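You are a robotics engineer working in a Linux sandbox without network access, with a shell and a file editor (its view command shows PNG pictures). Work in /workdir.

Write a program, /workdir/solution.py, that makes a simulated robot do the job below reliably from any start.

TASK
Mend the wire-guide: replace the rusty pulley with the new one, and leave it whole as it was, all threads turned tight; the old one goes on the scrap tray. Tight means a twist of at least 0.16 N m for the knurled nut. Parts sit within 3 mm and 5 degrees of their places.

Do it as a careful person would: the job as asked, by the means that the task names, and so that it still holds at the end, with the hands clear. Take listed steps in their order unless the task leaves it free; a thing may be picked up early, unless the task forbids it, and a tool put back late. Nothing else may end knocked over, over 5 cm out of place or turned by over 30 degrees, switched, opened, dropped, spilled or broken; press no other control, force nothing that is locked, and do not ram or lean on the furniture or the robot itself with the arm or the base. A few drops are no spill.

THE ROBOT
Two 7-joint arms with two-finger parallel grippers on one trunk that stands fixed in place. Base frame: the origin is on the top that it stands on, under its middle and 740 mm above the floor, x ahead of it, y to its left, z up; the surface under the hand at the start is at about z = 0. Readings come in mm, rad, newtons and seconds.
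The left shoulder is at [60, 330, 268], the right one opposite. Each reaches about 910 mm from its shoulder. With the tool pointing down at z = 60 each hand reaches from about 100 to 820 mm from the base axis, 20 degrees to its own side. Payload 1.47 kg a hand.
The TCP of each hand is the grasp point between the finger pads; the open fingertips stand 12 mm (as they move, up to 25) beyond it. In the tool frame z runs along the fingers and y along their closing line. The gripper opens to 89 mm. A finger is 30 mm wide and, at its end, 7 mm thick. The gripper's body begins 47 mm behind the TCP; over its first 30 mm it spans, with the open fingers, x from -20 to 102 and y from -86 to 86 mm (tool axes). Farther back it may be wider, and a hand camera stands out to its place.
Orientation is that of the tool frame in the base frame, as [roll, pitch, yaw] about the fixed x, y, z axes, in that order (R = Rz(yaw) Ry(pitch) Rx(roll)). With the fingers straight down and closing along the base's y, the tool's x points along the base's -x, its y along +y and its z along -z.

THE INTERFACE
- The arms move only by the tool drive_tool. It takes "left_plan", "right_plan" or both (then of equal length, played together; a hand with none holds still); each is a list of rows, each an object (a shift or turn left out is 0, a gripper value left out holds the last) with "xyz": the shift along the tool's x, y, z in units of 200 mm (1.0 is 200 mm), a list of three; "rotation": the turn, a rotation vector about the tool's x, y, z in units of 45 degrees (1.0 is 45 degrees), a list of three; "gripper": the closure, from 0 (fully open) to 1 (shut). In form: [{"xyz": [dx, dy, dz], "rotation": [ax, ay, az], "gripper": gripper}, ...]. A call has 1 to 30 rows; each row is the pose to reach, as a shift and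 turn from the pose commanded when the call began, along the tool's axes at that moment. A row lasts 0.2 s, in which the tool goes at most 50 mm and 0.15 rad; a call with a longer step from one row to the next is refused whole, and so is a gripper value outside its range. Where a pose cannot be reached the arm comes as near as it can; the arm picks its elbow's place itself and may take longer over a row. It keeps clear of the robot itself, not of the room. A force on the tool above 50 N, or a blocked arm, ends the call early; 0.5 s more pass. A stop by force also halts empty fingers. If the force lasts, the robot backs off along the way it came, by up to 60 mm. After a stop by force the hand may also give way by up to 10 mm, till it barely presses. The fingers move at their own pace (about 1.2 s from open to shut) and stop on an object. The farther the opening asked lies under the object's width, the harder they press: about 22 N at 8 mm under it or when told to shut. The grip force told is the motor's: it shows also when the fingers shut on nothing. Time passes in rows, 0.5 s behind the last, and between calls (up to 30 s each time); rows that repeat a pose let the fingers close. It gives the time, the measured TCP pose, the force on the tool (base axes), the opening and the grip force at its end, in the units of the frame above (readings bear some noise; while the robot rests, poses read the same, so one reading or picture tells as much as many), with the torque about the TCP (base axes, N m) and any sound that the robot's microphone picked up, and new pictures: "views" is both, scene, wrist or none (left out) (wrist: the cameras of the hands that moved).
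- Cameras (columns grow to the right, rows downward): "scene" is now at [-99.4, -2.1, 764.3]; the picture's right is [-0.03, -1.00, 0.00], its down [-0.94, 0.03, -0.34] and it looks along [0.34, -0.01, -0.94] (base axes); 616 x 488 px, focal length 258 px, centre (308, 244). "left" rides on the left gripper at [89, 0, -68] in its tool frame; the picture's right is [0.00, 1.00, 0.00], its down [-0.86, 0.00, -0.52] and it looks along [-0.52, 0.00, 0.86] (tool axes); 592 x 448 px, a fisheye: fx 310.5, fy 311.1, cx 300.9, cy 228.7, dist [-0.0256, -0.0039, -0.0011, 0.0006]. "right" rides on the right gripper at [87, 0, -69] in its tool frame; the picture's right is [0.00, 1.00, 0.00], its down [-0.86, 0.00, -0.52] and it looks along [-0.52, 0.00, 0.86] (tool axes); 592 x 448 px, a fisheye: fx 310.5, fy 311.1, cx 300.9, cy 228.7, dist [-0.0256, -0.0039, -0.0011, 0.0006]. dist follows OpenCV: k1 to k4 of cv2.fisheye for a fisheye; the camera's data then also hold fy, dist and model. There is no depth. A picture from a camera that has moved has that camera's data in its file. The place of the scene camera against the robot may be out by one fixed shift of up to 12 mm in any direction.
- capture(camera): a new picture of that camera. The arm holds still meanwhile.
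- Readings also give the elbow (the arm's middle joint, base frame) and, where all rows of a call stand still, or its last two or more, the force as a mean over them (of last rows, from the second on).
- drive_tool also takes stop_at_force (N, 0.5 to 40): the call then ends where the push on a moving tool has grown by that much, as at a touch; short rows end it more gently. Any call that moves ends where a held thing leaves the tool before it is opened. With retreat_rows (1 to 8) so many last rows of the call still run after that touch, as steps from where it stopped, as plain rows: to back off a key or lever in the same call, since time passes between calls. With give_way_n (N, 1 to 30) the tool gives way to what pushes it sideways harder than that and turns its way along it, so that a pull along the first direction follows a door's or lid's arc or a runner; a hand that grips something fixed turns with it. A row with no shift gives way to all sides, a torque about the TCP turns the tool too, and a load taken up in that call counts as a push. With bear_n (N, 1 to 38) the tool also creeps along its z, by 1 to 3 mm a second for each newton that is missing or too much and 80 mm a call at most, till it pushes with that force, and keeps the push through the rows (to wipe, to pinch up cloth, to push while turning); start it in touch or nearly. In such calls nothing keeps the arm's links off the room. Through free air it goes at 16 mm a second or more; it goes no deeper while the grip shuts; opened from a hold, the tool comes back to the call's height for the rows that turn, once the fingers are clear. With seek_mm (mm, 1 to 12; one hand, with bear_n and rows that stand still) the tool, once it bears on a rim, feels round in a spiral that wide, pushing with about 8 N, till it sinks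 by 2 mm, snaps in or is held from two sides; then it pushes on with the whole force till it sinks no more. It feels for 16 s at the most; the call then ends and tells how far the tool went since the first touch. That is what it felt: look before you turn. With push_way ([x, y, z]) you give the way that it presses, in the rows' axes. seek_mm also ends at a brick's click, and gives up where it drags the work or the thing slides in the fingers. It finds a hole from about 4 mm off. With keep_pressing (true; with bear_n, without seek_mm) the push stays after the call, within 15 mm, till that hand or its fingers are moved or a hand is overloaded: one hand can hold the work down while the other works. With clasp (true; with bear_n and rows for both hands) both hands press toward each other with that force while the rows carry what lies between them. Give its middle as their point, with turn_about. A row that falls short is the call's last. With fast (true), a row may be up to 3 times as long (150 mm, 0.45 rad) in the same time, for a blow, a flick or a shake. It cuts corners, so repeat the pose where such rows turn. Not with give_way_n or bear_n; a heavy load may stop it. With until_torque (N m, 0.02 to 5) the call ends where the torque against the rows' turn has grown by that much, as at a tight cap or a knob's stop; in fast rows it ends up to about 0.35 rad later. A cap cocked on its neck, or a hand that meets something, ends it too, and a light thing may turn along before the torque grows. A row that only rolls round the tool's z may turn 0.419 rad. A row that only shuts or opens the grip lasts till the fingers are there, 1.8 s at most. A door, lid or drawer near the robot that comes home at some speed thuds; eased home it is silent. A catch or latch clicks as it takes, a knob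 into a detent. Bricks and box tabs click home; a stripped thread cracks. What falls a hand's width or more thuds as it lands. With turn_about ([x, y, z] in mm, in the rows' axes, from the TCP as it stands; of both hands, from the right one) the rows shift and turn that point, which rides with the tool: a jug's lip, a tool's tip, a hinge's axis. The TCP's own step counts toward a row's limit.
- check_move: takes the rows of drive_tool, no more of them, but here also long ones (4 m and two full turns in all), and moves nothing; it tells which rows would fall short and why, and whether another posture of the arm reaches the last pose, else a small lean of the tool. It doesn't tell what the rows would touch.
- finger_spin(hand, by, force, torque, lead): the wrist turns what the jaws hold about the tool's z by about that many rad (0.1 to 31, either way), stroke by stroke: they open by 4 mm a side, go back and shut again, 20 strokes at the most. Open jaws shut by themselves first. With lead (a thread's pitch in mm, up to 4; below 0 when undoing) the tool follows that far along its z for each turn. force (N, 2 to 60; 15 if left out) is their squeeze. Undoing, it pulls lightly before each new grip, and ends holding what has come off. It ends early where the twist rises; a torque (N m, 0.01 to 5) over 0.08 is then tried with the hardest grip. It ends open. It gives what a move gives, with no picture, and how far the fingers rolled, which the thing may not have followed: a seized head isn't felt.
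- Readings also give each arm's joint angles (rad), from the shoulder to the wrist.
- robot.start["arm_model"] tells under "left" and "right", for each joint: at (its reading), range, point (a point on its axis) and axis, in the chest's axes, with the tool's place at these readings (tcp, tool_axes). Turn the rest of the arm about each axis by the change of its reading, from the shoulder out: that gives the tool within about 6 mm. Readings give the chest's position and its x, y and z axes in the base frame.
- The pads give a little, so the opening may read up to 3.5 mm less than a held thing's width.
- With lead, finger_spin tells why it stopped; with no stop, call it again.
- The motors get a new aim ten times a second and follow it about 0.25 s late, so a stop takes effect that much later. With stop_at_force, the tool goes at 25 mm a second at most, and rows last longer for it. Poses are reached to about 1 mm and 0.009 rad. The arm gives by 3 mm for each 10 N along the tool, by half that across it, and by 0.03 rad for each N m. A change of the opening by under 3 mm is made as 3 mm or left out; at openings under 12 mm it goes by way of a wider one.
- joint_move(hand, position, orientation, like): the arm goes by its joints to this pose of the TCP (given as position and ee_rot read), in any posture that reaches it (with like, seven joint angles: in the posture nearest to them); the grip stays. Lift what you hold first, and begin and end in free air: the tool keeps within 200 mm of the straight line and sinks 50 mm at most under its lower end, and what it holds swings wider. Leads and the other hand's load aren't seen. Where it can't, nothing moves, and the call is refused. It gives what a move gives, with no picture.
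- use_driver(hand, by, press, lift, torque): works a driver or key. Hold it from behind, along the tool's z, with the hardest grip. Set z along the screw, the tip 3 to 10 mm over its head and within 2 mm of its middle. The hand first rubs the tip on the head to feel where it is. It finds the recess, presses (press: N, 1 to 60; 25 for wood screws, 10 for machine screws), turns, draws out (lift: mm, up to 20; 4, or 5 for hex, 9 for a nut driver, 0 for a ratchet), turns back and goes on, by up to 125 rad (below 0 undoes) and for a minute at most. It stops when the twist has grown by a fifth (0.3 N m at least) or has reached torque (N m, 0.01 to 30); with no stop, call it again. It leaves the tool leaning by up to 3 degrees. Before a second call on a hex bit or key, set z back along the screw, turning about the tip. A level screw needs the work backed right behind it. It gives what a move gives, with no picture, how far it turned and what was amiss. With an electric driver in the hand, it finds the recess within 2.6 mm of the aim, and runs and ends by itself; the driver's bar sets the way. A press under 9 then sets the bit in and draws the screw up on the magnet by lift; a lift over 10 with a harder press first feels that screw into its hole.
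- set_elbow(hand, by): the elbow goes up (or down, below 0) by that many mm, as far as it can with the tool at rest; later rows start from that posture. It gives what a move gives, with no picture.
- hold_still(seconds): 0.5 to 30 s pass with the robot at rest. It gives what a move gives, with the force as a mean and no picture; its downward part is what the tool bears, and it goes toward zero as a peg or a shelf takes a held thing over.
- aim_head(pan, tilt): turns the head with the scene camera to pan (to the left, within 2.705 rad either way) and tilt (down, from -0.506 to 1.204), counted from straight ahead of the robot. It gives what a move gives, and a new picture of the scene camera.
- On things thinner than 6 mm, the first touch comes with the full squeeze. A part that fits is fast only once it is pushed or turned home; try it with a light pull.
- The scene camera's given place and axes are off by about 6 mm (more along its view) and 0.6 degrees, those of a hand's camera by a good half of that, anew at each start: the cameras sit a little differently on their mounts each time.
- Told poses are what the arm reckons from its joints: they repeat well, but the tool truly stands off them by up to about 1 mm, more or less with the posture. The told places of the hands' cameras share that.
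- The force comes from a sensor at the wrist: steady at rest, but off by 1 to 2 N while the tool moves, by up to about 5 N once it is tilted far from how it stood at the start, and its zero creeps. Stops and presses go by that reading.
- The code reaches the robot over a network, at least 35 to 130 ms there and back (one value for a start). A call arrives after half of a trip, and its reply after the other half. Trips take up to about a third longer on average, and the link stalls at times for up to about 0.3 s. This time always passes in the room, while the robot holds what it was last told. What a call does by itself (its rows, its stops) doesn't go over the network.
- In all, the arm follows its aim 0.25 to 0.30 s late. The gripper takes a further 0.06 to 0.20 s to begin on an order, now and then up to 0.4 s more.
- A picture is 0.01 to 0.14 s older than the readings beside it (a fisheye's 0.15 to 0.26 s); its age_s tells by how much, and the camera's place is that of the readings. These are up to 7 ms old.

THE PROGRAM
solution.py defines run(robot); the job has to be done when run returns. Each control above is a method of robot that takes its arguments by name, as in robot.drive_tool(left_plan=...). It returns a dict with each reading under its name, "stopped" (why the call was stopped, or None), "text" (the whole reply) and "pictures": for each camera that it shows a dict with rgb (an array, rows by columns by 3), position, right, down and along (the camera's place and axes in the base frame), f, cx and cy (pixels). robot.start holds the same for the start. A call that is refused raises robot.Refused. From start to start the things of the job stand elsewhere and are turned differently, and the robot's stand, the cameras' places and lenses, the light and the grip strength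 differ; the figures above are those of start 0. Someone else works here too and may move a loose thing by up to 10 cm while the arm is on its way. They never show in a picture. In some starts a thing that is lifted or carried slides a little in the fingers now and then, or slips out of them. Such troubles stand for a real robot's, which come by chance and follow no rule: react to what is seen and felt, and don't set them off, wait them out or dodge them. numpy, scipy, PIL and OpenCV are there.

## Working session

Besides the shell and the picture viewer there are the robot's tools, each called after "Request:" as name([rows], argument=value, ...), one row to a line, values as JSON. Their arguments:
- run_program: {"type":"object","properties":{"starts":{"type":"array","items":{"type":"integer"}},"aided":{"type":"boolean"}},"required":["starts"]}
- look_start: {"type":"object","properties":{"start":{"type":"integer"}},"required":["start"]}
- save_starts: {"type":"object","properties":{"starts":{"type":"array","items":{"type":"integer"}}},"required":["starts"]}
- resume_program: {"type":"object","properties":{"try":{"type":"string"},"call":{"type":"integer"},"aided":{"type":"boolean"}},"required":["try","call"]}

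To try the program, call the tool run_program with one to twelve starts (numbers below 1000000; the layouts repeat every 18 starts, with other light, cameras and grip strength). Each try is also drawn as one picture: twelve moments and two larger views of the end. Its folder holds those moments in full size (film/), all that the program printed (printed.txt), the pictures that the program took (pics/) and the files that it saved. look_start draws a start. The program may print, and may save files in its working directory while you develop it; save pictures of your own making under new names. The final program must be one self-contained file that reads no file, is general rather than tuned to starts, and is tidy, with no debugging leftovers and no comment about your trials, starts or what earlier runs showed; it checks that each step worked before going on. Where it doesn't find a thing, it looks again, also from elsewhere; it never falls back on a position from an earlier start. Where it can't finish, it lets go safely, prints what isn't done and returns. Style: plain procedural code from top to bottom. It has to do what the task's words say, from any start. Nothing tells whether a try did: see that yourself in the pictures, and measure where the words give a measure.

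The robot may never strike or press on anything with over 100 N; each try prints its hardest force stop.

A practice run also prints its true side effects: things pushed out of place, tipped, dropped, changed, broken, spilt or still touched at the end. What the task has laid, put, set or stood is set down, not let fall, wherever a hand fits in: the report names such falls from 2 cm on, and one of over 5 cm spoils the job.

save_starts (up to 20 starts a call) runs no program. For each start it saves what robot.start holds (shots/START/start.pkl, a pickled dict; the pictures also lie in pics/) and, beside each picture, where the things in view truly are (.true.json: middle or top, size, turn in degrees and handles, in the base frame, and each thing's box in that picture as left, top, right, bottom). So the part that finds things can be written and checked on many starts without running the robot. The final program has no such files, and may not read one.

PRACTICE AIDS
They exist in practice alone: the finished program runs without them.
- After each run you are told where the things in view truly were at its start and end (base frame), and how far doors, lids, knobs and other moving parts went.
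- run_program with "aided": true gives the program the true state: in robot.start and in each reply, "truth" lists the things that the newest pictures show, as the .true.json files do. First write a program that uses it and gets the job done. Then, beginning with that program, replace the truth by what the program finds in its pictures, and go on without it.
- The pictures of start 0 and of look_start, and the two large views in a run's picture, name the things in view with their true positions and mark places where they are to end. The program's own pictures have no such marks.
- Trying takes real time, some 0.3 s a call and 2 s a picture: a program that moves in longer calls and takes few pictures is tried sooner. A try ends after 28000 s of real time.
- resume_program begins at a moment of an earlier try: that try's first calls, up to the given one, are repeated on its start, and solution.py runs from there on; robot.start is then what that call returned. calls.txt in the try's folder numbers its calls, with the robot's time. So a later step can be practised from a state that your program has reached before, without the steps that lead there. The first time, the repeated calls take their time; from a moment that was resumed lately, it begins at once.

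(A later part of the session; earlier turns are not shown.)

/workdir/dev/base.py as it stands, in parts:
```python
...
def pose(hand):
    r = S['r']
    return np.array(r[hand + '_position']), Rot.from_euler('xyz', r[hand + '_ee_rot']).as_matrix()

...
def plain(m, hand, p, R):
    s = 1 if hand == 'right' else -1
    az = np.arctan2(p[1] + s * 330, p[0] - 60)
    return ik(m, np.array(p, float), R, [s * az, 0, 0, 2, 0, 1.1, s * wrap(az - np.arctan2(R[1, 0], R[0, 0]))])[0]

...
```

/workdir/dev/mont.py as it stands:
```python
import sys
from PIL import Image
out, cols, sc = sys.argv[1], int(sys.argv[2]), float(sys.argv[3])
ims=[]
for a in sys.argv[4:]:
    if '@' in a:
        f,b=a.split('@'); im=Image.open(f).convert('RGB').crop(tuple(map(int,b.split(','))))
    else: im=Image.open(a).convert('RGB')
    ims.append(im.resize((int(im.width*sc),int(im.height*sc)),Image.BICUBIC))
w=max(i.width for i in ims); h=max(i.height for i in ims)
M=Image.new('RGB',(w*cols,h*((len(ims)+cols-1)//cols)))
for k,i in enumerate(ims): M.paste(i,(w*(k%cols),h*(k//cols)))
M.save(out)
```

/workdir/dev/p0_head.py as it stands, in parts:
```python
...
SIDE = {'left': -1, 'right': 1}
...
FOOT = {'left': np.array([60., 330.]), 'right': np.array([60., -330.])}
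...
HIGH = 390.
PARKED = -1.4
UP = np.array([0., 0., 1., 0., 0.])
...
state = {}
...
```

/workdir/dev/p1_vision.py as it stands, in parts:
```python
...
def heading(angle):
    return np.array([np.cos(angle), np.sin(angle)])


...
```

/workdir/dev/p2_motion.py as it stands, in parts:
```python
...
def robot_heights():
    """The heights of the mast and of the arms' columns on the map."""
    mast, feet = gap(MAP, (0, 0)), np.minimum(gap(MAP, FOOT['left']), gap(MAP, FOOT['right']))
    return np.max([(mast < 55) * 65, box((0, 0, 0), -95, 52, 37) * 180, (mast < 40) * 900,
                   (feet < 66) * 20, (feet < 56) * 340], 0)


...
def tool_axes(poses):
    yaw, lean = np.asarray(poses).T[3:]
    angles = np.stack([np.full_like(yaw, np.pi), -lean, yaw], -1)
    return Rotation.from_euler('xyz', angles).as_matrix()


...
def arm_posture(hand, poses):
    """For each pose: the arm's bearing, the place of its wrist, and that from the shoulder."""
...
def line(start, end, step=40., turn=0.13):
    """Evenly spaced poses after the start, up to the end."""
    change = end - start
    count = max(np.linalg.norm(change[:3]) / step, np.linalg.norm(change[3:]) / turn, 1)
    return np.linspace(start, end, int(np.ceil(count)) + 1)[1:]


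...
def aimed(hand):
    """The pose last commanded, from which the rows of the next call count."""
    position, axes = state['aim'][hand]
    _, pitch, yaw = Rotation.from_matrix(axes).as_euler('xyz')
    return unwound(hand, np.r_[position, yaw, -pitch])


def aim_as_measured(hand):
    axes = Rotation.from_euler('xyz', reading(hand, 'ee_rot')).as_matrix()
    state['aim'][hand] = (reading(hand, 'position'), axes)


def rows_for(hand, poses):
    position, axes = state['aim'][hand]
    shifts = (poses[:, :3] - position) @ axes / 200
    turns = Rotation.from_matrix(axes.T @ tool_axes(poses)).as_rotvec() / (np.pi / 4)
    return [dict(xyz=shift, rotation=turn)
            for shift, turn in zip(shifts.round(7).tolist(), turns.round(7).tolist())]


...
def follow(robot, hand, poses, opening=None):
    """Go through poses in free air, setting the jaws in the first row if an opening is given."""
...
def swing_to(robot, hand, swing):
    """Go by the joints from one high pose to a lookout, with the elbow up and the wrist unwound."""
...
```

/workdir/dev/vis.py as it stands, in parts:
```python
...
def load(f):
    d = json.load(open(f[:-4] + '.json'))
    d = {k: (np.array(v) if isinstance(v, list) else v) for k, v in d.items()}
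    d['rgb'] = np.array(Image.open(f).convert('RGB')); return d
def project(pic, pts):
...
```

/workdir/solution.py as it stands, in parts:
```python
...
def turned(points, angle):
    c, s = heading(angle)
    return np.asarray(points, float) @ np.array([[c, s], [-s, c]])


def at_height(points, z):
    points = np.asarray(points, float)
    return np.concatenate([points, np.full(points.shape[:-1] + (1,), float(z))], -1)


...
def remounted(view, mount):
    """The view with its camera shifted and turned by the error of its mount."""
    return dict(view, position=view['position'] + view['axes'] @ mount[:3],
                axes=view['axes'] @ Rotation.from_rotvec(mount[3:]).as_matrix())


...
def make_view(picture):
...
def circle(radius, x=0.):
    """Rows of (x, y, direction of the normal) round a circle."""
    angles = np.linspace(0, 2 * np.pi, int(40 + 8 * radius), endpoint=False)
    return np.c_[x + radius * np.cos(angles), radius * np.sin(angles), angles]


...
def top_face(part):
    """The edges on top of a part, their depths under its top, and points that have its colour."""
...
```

```bash
cd /workdir && wc -l dev/p*.py | head -5
L(){ cat runs/013_start$1/log.txt; }; echo == 1; L 1 | sed -n '/^put_on bridge/,$p' | cut -c1-190 | sed 's/J \[[^]]*\]//' | sed -n '5,32p'; for s in 3 13; do echo == $s; L $s | grep check | cut -d: -f2 | cut -d';' -f1 | sort | uniq -c; done; for s in 2 4 14 17; do echo == $s; L $s | grep -B7 -m1 'lost from' | cut -c1-150| sed 's/F \[.*//' | head -7; done
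```

```text
   48 dev/p0_head.py
  249 dev/p1_vision.py
  303 dev/p2_motion.py
  527 dev/p3_job.py
   53 dev/p9_debug.py
== 1
  #153 capture left new[380,-20,65]165/0 bridge[386,-137,5]120/0 nut[494,-20,10]-179/0 rusty[399,329,11]97/0 tray[399,328,14]-130/0
    find_part bridge [ 386.48 -137.25   -1.04    0.  ] 10.0 20 -1.04 -> 0.77 [ 386.33 -137.1    -1.04]
  #154 258.7 drive l 2  [386.0, -136.0, 45.0] [0.005, -1.035] F [-0.3, 0.0, 0.2] M 0.0 w 37.9 0.0  
  #155 260.1 drive l 2 stop6 [385.9, -135.9, 26.4] [0.005, -1.035] F [-0.3, 0.1, 0.0] M 0.01 w 37.9 0.1  
  #156 261.5 drive l 1  [385.9, -135.8, 26.4] [0.005, -1.035] F [-0.2, -0.1, 0.1] M 0.01 w 22.0 28.1  
  #157 262.7 drive l 2 stop20 [385.6, -135.6, 38.7] [0.005, -1.035] F [-0.2, -0.1, -1.4] M 0.0 w 22.0 28.6  
  #159 265.2 drive l 9  [379.7, 8.7, 140.7] [0.0, -1.562] F [-0.1, 0.1, -1.1] M 0.02 w 22.0 27.9  
  #161 capture left new[380,-20,65]165/0 bridge[380,7,119]91/0 nut[494,-20,10]-179/0 rusty[399,329,11]97/0 tray[399,328,14]-130/0
    find_part bridge [379.71   7.36  -1.56 114.3 ] 124.29999999999998 12 -1.5620000000000003 -> 0.35 [380.86   7.21  -1.58]
    see_grip left -> False
lay_aside left left
  #163 269.4 drive l 8  [385.7, -135.8, 71.5] [0.0, -1.045] F [-0.4, 0.1, -1.3] M 0.01 w 22.0 27.5  
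  #164 270.2 drive l 1  [385.7, -135.8, 58.7] [0.0, -1.045] F [-0.3, -0.3, -0.6] M 0.01 w 22.0 28.6  
  #165 271.9 drive l 3 stop4 [385.4, -135.6, 31.1] [0.0, -1.045] F [0.0, -0.1, -1.2] M 0.0 w 22.0 27.8  
  #166 273.8 drive l 9 stop3 [385.4, -135.7, 26.3] [0.002, -1.045] F [0.0, -0.3, 0.2] M 0.0 w 22.0 27.5  TOUCH; cmd now lies
  #167 275.6 drive l 4  [384.8, -136.0, 81.6] [0.0, -1.047] F [-0.2, 0.0, -0.2] M 0.0 w 34.4 0.0  
locate left bridge
  #169 capture left new[380,-20,65]165/0 bridge[386,-137,5]120/0 nut[494,-20,10]-179/0 rusty[399,329,11]97/0 tray[399,328,14]-130/0
    find_part bridge [ 386.07 -136.86   -1.04    0.  ] 10.0 20 -1.045 -> 0.77 [ 386.37 -136.86   -1.04]
pick bridge left
  #171 278.7 drive l 3  [385.9, -135.4, 87.0] [0.004, -1.037] F [-0.2, -0.1, -0.2] M 0.0 w 38.4 0.0  
locate left bridge
  #173 capture left new[380,-20,65]165/0 bridge[386,-137,5]120/0 nut[494,-20,10]-179/0 rusty[399,329,11]97/0 tray[399,328,14]-130/0
    find_part bridge [ 386.37 -136.86   -1.04    0.  ] 10.0 20 -1.04 -> 0.77 [ 386.37 -136.71   -1.04]
  #174 281.4 drive l 2  [386.2, -135.4, 45.0] [0.004, -1.037] F [0.0, -0.2, 0.5] M 0.0 w 38.4 0.1  
  #175 282.8 drive l 2 stop6 [386.2, -135.3, 26.8] [0.004, -1.037] F [-0.3, 0.1, 0.1] M 0.01 w 38.4 0.1  
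  #176 284.2 drive l 1  [386.2, -135.2, 26.8] [0.004, -1.037] F [0.1, -0.3, 0.2] M 0.01 w 22.0 28.1  
  #177 285.3 drive l 2 stop20 [386.2, -135.3, 39.4] [0.002, -1.037] F [-0.2, 0.2, -1.2] M 0.01 w 22.0 27.5  
== 3
     80  the arm would meet the other arm
== 13
    120  the arm would meet the other arm
== 2
    find_part new pulley [192.12 254.79   0.     0.  ] 14.0 25 -> 0.55 [196.97 261.49   0.  ]
  #89 109.0 drive l 20  [204.4, 257.7, 74.4] [0.452, 0.52] 
  #91 capture left new[197,252,7]9/0 bridge[120,44,77]-90/0 nut[120,70,92]-90/0 rusty[120,70,65]-90/0 tray[177,-170,14]121/0
    find_part new pulley [197.96 253.05   0.     0.  ] 14.0 25 -> 0.54 [189.66 246.75   0.  ]
  #93 113.0 drive l 11  [203.5, 248.7, 74.5] [0.45, -0.527] 
  #95 capture left new[197,252,7]9/0 bridge[120,44,77]-90/0 nut[120,70,92]-90/0 rusty[120,70,65]-90/0 tray[177,-170,14]121/0
    find_part new pulley [197.48 252.35   0.     0.  ] 14.0 25 -> 0.00 [170.53 225.4    0.  ]
== 4
    find_part new pulley [ 91.01 206.36   0.     0.  ] 14.0 25 -> 0.72 [ 91.16 205.61   0.  ]
  #63 104.9 drive l 10  [86.6, 198.8, 75.1] [0.452, -2.1] 
  #65 capture left new[91,210,7]-124/0 bridge[170,-56,77]-90/0 nut[170,-30,92]-90/0 rusty[170,-30,65]-90/0 tray[268,-331,14]11/0
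    find_part new pulley [ 91.16 205.61   0.     0.  ] 14.0 25 -> 0.61 [ 90.16 209.51   0.  ]
  #67 110.2 drive l 16  [103.9, 203.9, 74.8] [0.604, -0.531] 
  #69 capture left new[91,210,7]-124/0 bridge[170,-56,77]-90/0 nut[170,-30,92]-90/0 rusty[170,-30,65]-90/0 tray[268,-331,14]11/0
    find_part new pulley [ 94.7  208.85   0.     0.  ] 14.0 25 -> -0.00 [ 67.75 181.9    0.  ]
== 14
  #58 69.1 drive l 17  [177.0, -128.0, 155.0] [0.0, 0.206] 
  #60 capture left new[83,69,7]48/0 bridge[170,-156,77]-90/0 nut[170,-130,92]-90/0 rusty[170,-130,65]-90/0 tray[119,-497,14]11/0
    find_part nut [ 176.28 -128.3    -1.63   82.  ] 101.0 25 -> 0.39 [ 163.98 -125.2     0.  ]
  #62 74.6 drive l 16  [170.3, -130.4, 155.4] [0.0, -1.365] 
  #63 77.2 drive l 5 stop6 [170.3, -130.0, 113.1] [0.0, -1.365] 
  #65 capture left new[83,69,7]48/0 bridge[170,-156,77]-90/0 nut[170,-130,92]-90/0 rusty[170,-130,65]-90/0 tray[119,-497,14]11/0
    find_part nut [ 169.84 -130.53   -1.63   82.  ] 101.0 25 -> 0.26 [ 174.39 -117.73    0.  ]
== 17
  #41 67.4 drive r 4  [172.5, -31.5, 154.7] [0.005, 2.584] 
  #43 capture right new[90,210,7]129/0 bridge[170,-56,77]-90/0 nut[170,-30,92]-90/0 rusty[170,-30,65]-90/0 tray[223,-367,14]-27/0
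    find_part nut [171.16 -31.2   -1.6   82.  ] 101.0 25 -> 0.45 [164.61 -26.6    0.  ]
  #45 72.1 drive r 13  [172.1, -30.7, 154.2] [0.002, 1.276] 
  #46 74.4 drive r 5 stop6 [171.9, -30.7, 112.7] [0.002, 1.278] 
  #48 capture right new[90,210,7]129/0 bridge[170,-56,77]-90/0 nut[170,-30,92]-90/0 rusty[170,-30,65]-90/0 tray[223,-367,14]-27/0
    find_part nut [170.67 -29.77  -1.6   82.  ] 101.0 25 -> 0.29 [173.37 -19.57   0.  ]
```

```bash
cd /workdir && cat > dev/pic.sh <<'EOF'
#!/bin/bash
# pic.sh rundir callnumber -> path of the picture taken at that logged call
k=$(grep ' capture ' runs/$1/log.txt | grep -n "#$2 " | cut -d: -f1)
ls runs/$1/pics/*.png | sort -V | sed -n "$((k+3))p"
EOF
chmod +x dev/pic.sh
python3 dev/mont.py pics/a.png 3 0.8 $(dev/pic.sh 013_start2 95) $(dev/pic.sh 013_start4 69) $(dev/pic.sh 013_start14 65) $(dev/pic.sh 013_start17 48) $(dev/pic.sh 013_start1 161) $(ls runs/013_start15/pics/*.png | sed -n 6p)
sed -n '/^put_on bridge/,$p' runs/013_start1/log.txt | cut -c1-190 | sed 's/J \[[^]]*\]//; s/nut\[.*//' | sed -n '33,52p'
```

```text
  #179 287.9 drive l 9  [380.2, 9.1, 141.4] [0.004, -1.566] F [-0.2, 0.0, -1.2] M 0.02 w 22.0 28.1  
  #181 capture left new[380,-20,65]165/0 bridge[380,8,119]90/0 
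    find_part bridge [380.21   7.71  -1.57 114.6 ] 124.60000000000001 12 -1.5660000000000003 -> 0.34 [380.41   6.16  -1.58]
    see_grip left -> False
lay_aside left left
  #183 292.1 drive l 8  [385.0, -135.8, 72.0] [0.002, -1.045] F [-0.4, 0.1, -1.2] M 0.0 w 22.0 27.8  
  #184 292.9 drive l 1  [384.6, -135.3, 58.9] [0.002, -1.045] F [-0.3, 0.1, -1.2] M 0.01 w 22.0 27.5  
  #185 294.6 drive l 3 stop4 [384.9, -135.2, 32.2] [0.003, -1.045] F [-0.2, 0.1, -1.1] M 0.01 w 22.0 27.9  
  #186 296.3 drive l 9 stop3 [385.3, -135.6, 28.0] [0.002, -1.045] F [-0.4, 0.2, 0.3] M 0.0 w 22.0 28.3  TOUCH; cmd now lies
  #187 298.1 drive l 4  [385.3, -135.1, 82.8] [0.002, -1.045] F [-0.3, 0.1, -0.2] M 0.0 w 34.4 0.1  
locate left bridge
  #189 capture left new[380,-20,65]165/0 bridge[385,-137,5]120/0 
    find_part bridge [ 386.   -136.8    -1.04    0.  ] 10.0 20 -1.045 -> 0.76 [ 385.7  -136.05   -1.04]
pick bridge left
  #191 301.2 drive l 3  [385.2, -135.2, 86.7] [0.002, -1.045] F [-0.3, 0.2, -0.1] M 0.01 w 38.4 0.0  
locate left bridge
  #193 capture left new[380,-20,65]165/0 bridge[385,-137,5]120/0 
    find_part bridge [ 385.7  -136.05   -1.04    0.  ] 10.0 20 -1.045 -> 0.77 [ 385.55 -136.2    -1.04]
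  #194 303.9 drive l 2  [385.2, -135.3, 45.3] [0.005, -1.037] F [-0.6, 0.2, 0.3] M 0.01 w 38.4 0.1  
  #195 305.3 drive l 2 stop6 [385.0, -135.2, 26.6] [0.005, -1.037] F [-0.3, 0.0, 0.0] M 0.0 w 38.4 0.1  
```

View /workdir/pics/a.png

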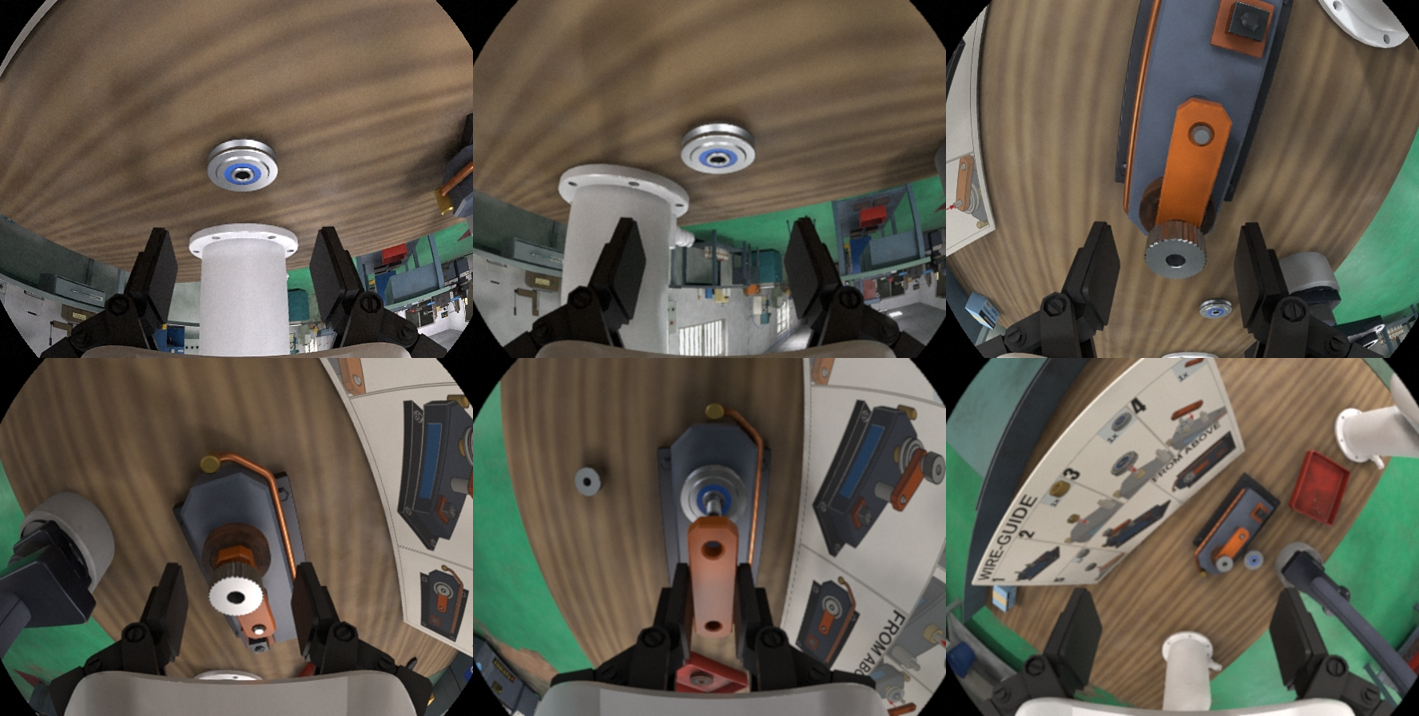

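```bash
cd /workdir && sed -n '/^put_on bridge/,$p' runs/013_start1/log.txt | cut -c1-210 | sed 's/J \[[^]]*\]//; s/nut\[.*//' | sed -n '56,69p'; for s in 1 6 15 16; do grep -A12 '^calibrate' runs/013_start$s/log.txt | grep -o '> .*' | tr '\n' ' '; grep mount runs/013_start$s/log.txt; done; sed -n '/^lay_aside/,$p' runs/013_start16/log.txt | cut -c1-170 | head -6; grep -B1 -m1 ^lay_aside runs/013_start16/log.txt
```

```text
  #201 capture left new[380,-20,65]165/0 bridge[380,7,120]91/0 
    find_part bridge [379.92   7.44  -1.56 114.8 ] 124.80000000000001 12 -1.5590000000000002 -> 0.35 [380.37   6.74  -1.57]
    see_grip left -> True
slide_on left [380.     8.3   98.5   -1.57   0.  ] 1.5
  #202 313.3 drive l 3  [379.6, 9.4, 125.0] [0.002, -1.567] F [-0.2, -0.1, -1.1] M 0.0 w 22.0 28.1  
  #203 315.1 drive l 6 stop4 [380.1, 8.3, 118.6] [-0.005, -1.567] F [-0.2, -2.7, 1.0] M 0.01 w 22.0 28.3  
  #204 334.6 drive l 3 bear8 seek4 [379.9, 8.0, 97.6] [0.009, -1.581] F [1.6, -0.2, 4.7] M 0.25 w 22.0 28.1   the left tool went since the first touch=[0.0, 0.3, -1.1]
TROUBLE in slide_on the hole of the bridge does not find the axle
TROUBLE in put_on the hole of the bridge does not find the axle
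let_go
  #205 337.1 drive l 5 stop25 [377.8, 8.8, 139.0] [0.014, -1.592] F [-0.3, 0.0, -1.2] M 0.01 w 22.0 28.2  
lay_aside left left
  #207 339.9 drive l 9  [384.5, -137.2, 72.0] [-0.005, -1.052] F [-0.1, 0.0, -1.3] M 0.0 w 22.0 28.5  
  #208 340.8 drive l 1  [384.1, -137.7, 59.7] [-0.005, -1.052] F [-0.3, -0.1, -1.2] M 0.0 w 22.0 28.0  
> 0.87 [381.65 -21.39   0.  ] > 0.87 [378.8  -21.69   0.  ] > 0.85 [381.86 -18.11   0.  ]     mount [ 0.8   1.75 -1.34 -0.08 -0.2  -0.14] [380.12 -19.77   1.64  82.  ]
> 0.92 [168.68  68.13   0.  ] > 0.79 [168.53  69.98   0.  ] > 0.85 [170.85  68.81   0.  ]     mount [ 0.27 -0.92 -2.05  0.09  0.06  0.03] [169.73  69.57  -1.61  82.  ]
  #227 364.6 drive r 29 unti0.09 [169.6, 69.9, 110.1] [-0.002, 0.105] F [-0.1, 0.3, 0.8] M -0.13 w 26.7 22.0 J [ 0.7  0.7 -0.   1.2] the torque grew by the amount asked; cmd is now the measured one
> 0.89 [168.95  70.14   0.  ] > 0.69 [168.95  71.29   0.  ] > 0.78 [171.24  69.14   0.  ]     mount [ 0.15 -1.04  3.8  -0.07  0.21  0.13] [170.06  70.17  -1.6   82.  ]
> 0.78 [171.38  66.88   0.  ] > 0.48 [163.93  70.18   0.  ] > 0.57 [175.4   71.71   0.  ] > 0.82 [ -2.04 220.6    0.  ] > 0.79 [ -2.34 220.05   0.  ] > 0.65 [ -1.69 221.81   0.  ] > 0.74 [ -1.74 221.2    0.  ]     mount [-3.57 -3.51  6.12  0.02  0.38  0.28] [170.16  70.72  -1.61  82.  ]
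    mount [ 1.46 -0.41  0.97 -0.02  0.01 -0.02] [ -3.26 221.39   0.     0.  ]
lay_aside left right
TROUBLE in lay_aside there is no free place for the new pulley
TROUBLE in fetch_new_pulley there is no free place for the new pulley
let_go
  #82 126.3 drive l 5 stop25 [-8.1, 212.7, 86.7] [0.599, -2.094] F [0.5, -0.3, -1.1] M 0.05 w 41.6 27.7 J [ 1.3  0.9  0.3 -0.3] 
lay_aside left right
  #81 122.0 drive l 2 stop20 [-7.9, 212.5, 41.6] [0.599, -2.094] F [0.4, -0.5, -0.8] M 0.05 w 41.6 27.8 J [ 1.2  1.   0.3 -0.2] 
lay_aside left right
```

```bash
cd /workdir && sed -n '/^put_on bridge/,$p' runs/013_start1/log.txt | cut -c1-330 | sed 's/J \[[^]]*\]//; s/nut\[.*//' | sed -n '70,84p'; python3 dev/mont.py pics/a.png 3 0.8 runs/013_start{1,3,14,15,16,17}/map.png
```

```text
  #209 342.6 drive l 3 stop4 [384.1, -137.2, 31.8] [-0.003, -1.052] F [-0.3, -0.1, -1.1] M 0.01 w 22.0 28.4  
  #210 344.6 drive l 9 stop3 [384.5, -137.5, 26.0] [-0.003, -1.052] F [-0.2, -0.4, 0.1] M 0.01 w 22.0 28.5  TOUCH; cmd now lies
  #211 346.5 drive l 4  [384.5, -137.1, 80.6] [-0.005, -1.052] F [-0.4, -0.1, -0.1] M 0.0 w 34.4 0.0  
locate left bridge
  #213 capture left new[380,-20,65]165/0 bridge[386,-140,5]120/0 
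    find_part bridge [ 385.53 -139.3    -1.05    0.  ] 10.0 20 -1.052 -> 0.77 [ 386.08 -139.15   -1.05]
put_on bridge
pick bridge left
  #215 349.5 drive l 3  [386.1, -139.5, 87.2] [-0.003, -1.052] F [-0.4, 0.0, -0.1] M 0.0 w 38.4 0.0  
locate left bridge
  #217 capture left new[380,-20,65]165/0 bridge[386,-140,5]120/0 
    find_part bridge [ 386.08 -139.15   -1.05    0.  ] 10.0 20 -1.0470000000000002 -> 0.78 [ 385.78 -139.3    -1.05]
  #218 352.1 drive l 2  [384.6, -139.8, 45.3] [-0.003, -1.052] F [-0.2, -0.2, 0.0] M 0.0 w 38.4 0.2  
  #219 353.5 drive l 2 stop6 [385.6, -140.6, 27.0] [-0.003, -1.052] F [-0.3, -0.1, 0.0] M 0.01 w 38.4 0.1  
  #220 354.9 drive l 1  [385.6, -140.6, 27.2] [-0.003, -1.052] F [0.1, -0.4, 0.5] M 0.0 w 22.0 28.0  
```

View /workdir/pics/a.png

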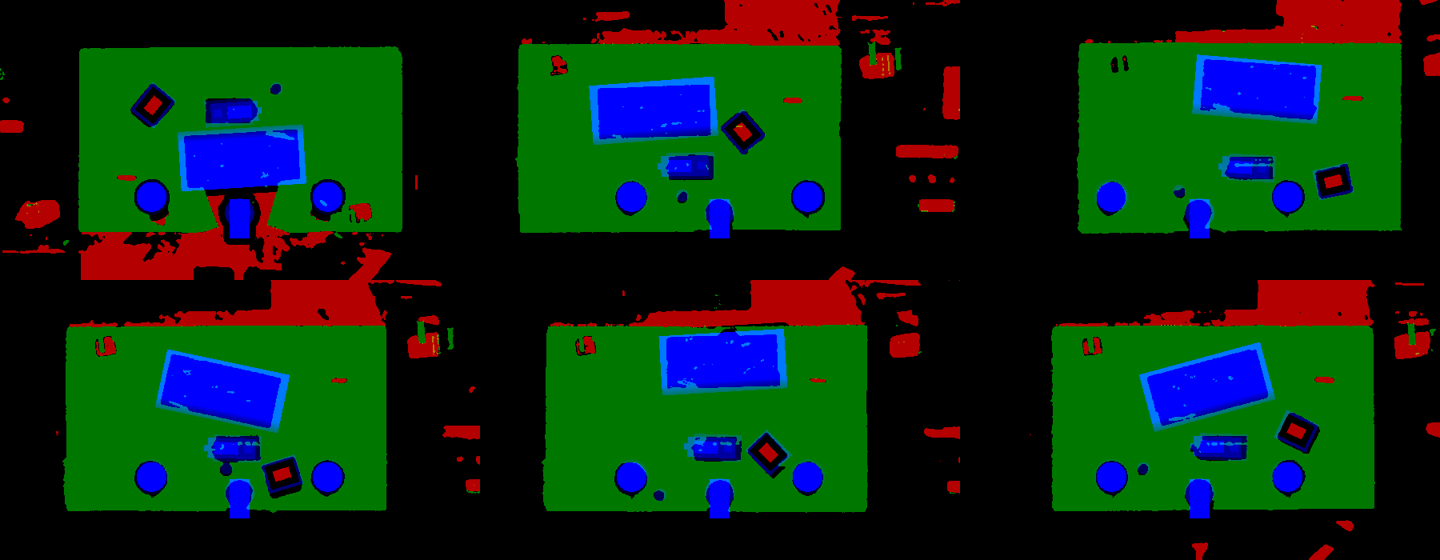

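```bash
cd /workdir && grep -A4 '#221 ' runs/013_start1/log.txt | cut -c1-330 | sed 's/J \[[^]]*\]//'; cp solution.py /tmp/keep.py; cat dev/p0_head.py dev/p1_vision.py dev/p2_motion.py dev/p3_job.py > solution.py; sed -n '/^def rodr/,/^def jmove/p' dev/base.py | sed '$d' | sed 's/Rot\./Rotation./' >> solution.py; cat >> solution.py <<'EOF'
def run(robot):
    state.update(reply=robot.start, aim={}, mount={}, at={}, held=None, active=None, leaflet=None, robot=robot_heights())
    for hand in SIDE:
        aim_as_measured(hand)
        follow(robot, hand, line(aimed(hand), aimed(hand) + (HIGH - aimed(hand)[2]) * UP))
    swing_to(robot, 'left', PARKED); swing_to(robot, 'right', 0.9)
    f = open('out.txt', 'w')
    for sw, r, z, lean in [(-1.4, 360, 390, .26), (-1.4, 370, 400, -.45), (-1.9, 370, 400, -.45), (-2.3, 370, 400, -.45), (-2.3, 360, 390, .26), (-0.9, 370, 400, -.45), (-0.3, 360, 390, .26)]:
        b = -sw; pose = np.r_[FOOT['left'] + r * heading(b), z, b, lean]
        q = plain(robot.start['arm_model']['left'], 'left', pose[:3], tool_axes(pose))
        state['reply'] = robot.joint_move(hand='left', position=pose[:3].tolist(), orientation=[np.pi, -lean, b], like=q.tolist())
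        print(sw, r, z, lean, q.round(2), state['reply']['left_elbow'], file=f)
        if lean < 0: robot.capture(camera='scene')
        o = []
        for p in [(170, 170, 84), (170, 170, 220), (59, 136, 26), (99, 128, 26), (91, 210, 26), (197, 252, 26), (92, 49, 32), (83, 69, 26)]:
            s = ''
            for tw in np.arange(-4, 5) * 0.5236:
                g = np.r_[p, 0, 0.]; g[3] = arm_posture('right', g)[0] + tw
                t = robot.check_move(right_plan=rows_for('right', np.array([np.r_[200, 70, 250, g[3], 0], np.r_[g[:2], max(g[2], 130), g[3:]], g])))['text']
                s += '.' if 'short' not in t else 'A' if 'other arm' in t else 'B' if 'body' in t else 'j'
            o.append(s)
        print('   ', *o, file=f)
    f.close()
EOF
```

```text
  #221 356.1 drive l 2 stop20 [385.2, -140.3, 39.6] [-0.005, -1.052] F [-0.5, -0.1, -1.2] M 0.01 w 22.0 27.8  
  #223 357.7 drive l 8  [382.8, -86.8, 156.2] [-0.009, -1.245] F [-0.4, 0.4, 0.0] M 0.02 w 6.9 0.0  the held thing left the tool; cmd is now the measured one
TROUBLE in put_on the bridge slipped out of the fingers
let_go
put_on bridge
```

Request:
run_program(starts=[3], aided=true)

```text
start 3: the program ran to its end; ended at 65 s after 519 calls; force stops 0; side effects: none; picture: runs/014_start3/film.png
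truly, at the start (base frame, mm): new pulley middle [59.0, 136.0, 7.0], turned -135.0 degrees; pulley bridge middle [170.0, 144.0, 77.0], turned -90.0 degrees; knurled nut middle [170.0, 170.0, 92.0], turned -90.0 degrees; rusty pulley middle [170.0, 170.0, 65.0], turned -90.0 degrees; scrap tray middle [301.0, -88.0, 14.0], turned -49.0 degrees; leaflet middle [376.0, 244.0, 133.0], turned -88.0 degrees; guide wheel carton middle [545.0, 600.0, 25.0], turned -82.0 degrees
truly, at the end (base frame, mm): new pulley middle [59.0, 136.0, 7.0], turned -135.0 degrees; pulley bridge middle [170.0, 144.0, 77.0], turned -90.0 degrees; knurled nut middle [170.0, 170.0, 92.0], turned -90.0 degrees; rusty pulley middle [170.0, 170.0, 65.0], turned -90.0 degrees; scrap tray middle [301.0, -88.0, 14.0], turned -49.0 degrees; leaflet middle [376.0, 244.0, 133.0], turned -88.0 degrees; guide wheel carton middle [545.0, 600.0, 25.0], turned -82.0 degrees
```

```bash
cd /workdir && cat runs/014_start3/out.txt; python3 dev/mont.py pics/a.png 3 0.75 $(ls runs/014_start3/pics/*scene.png | sed -n 2,4p)
```

```text
-1.4 360 390 0.26 [-1.4  -0.6   0.    2.19 -0.    1.29  0.  ] [31.2, 211.9, 539.9]
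    ......... AAAAAAAAA ......... ......... AAAAAAAAA AAAAAAAAA B....BB.B B....BB.B
-1.4 370 400 -0.45 [-1.4   0.07  0.    1.44 -0.    2.08  0.  ] [73.9, 400.9, 557.2]
    ......... ....AA... ......... ......... .AAAAABAA AAAAAAAAA B....BB.B B....BB.B
-1.9 370 400 -0.45 [-1.9   0.07  0.    1.44 -0.    2.08  0.  ] [37.9, 398.9, 556.9]
    ......... ......... ......... ......... .AABAABAA ...BBAAA. B....BB.B B....BB.B
-2.3 370 400 -0.45 [-2.3   0.07  0.    1.44 -0.    2.08  0.  ] [12.9, 384.0, 557.0]
    ......... ......... ......... ......... .AABAABAA ...BB.AA. B....BB.B B....BB.B
-2.3 360 390 0.26 [-2.3  -0.6   0.    2.19 -0.    1.29  0.  ] [131.9, 232.0, 539.9]
    ......... AAAAAAAAA ......... ......... AAAAAAAAA AAAAAAAAA B....BB.B B....BB.B
-0.9 370 400 -0.45 [-0.9   0.07  0.    1.44 -0.    2.08  0.  ] [102.9, 387.0, 557.0]
    .....A... ..A.AAA.A ......... ......... AAAAAAAAA AAAAAAAAA B....BB.B B....BB.B
-0.3 360 390 0.26 [-0.3  -0.6   0.    2.19 -0.    1.29  0.  ] [-56.0, 295.0, 539.9]
    .....AA.. ...AAAAA. .A.AAA... ....AA... AAAAAAAAA ...AA.AAA B....BB.B B....BB.B
```

View /workdir/pics/a.png

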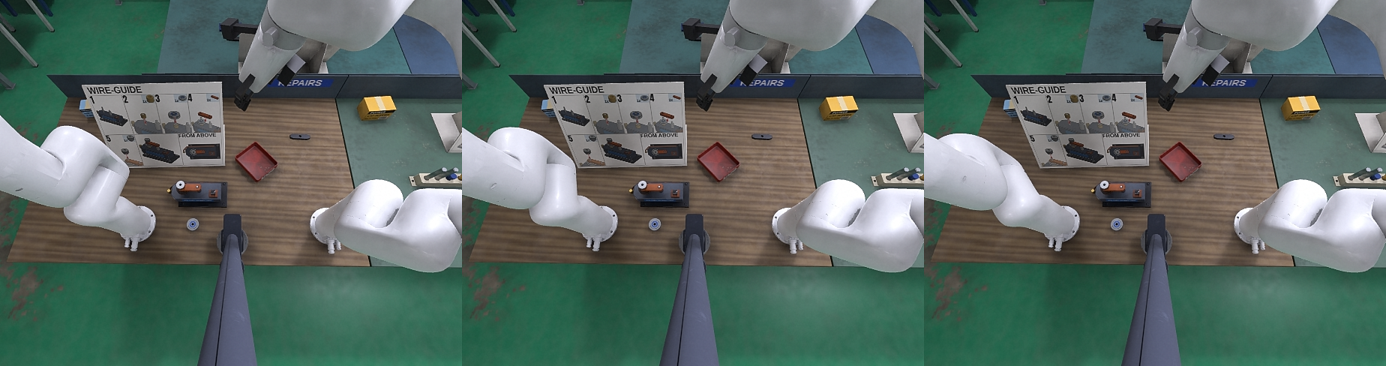

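```bash
cd /workdir && cp /tmp/keep.py solution.py; cat > /tmp/r.py <<'EOF'
import sys,subprocess; sys.path[:0]=['.','dev']
from solution import *
from vis import load, Image
ims=[]
for run,n,m,c,z in [('013_start1',181,[0.8,1.75,-1.34,-0.08,-0.2,-0.14],(380.2,7.7,-1.566),124.6),('013_start1',193,[0.8,1.75,-1.34,-0.08,-0.2,-0.14],(385.55,-136.2,-1.04),10),('012_start0',268,[-3.49,0.94,0.55,-0.06,0.05,0.09],(169.6,44.15,1.576),124.3)]:
    p=load(subprocess.getoutput(f'dev/pic.sh {run} {n}')); v=remounted(make_view(p),np.array(m)/[1,1,1,57,57,57])
    X,Y=np.meshgrid(np.arange(-50,50,.1),np.arange(-15,15,.1)); g=at_height(turned(np.dstack([X,Y]),c[2])+c[:2],z)
    im=cv2.remap(p['rgb'],project(v,g).astype(np.float32),None,cv2.INTER_CUBIC)
    for e in top_face('bridge')[0][::3]: cv2.circle(im,(int(round(500+e[0]*10)),int(round(150+e[1]*10))),1,(0,255,0),-1)
    ims.append(im)
Image.fromarray(np.vstack(ims)).save('pics/a.png')
EOF
python3 /tmp/r.py
```

```text
(no output)
```

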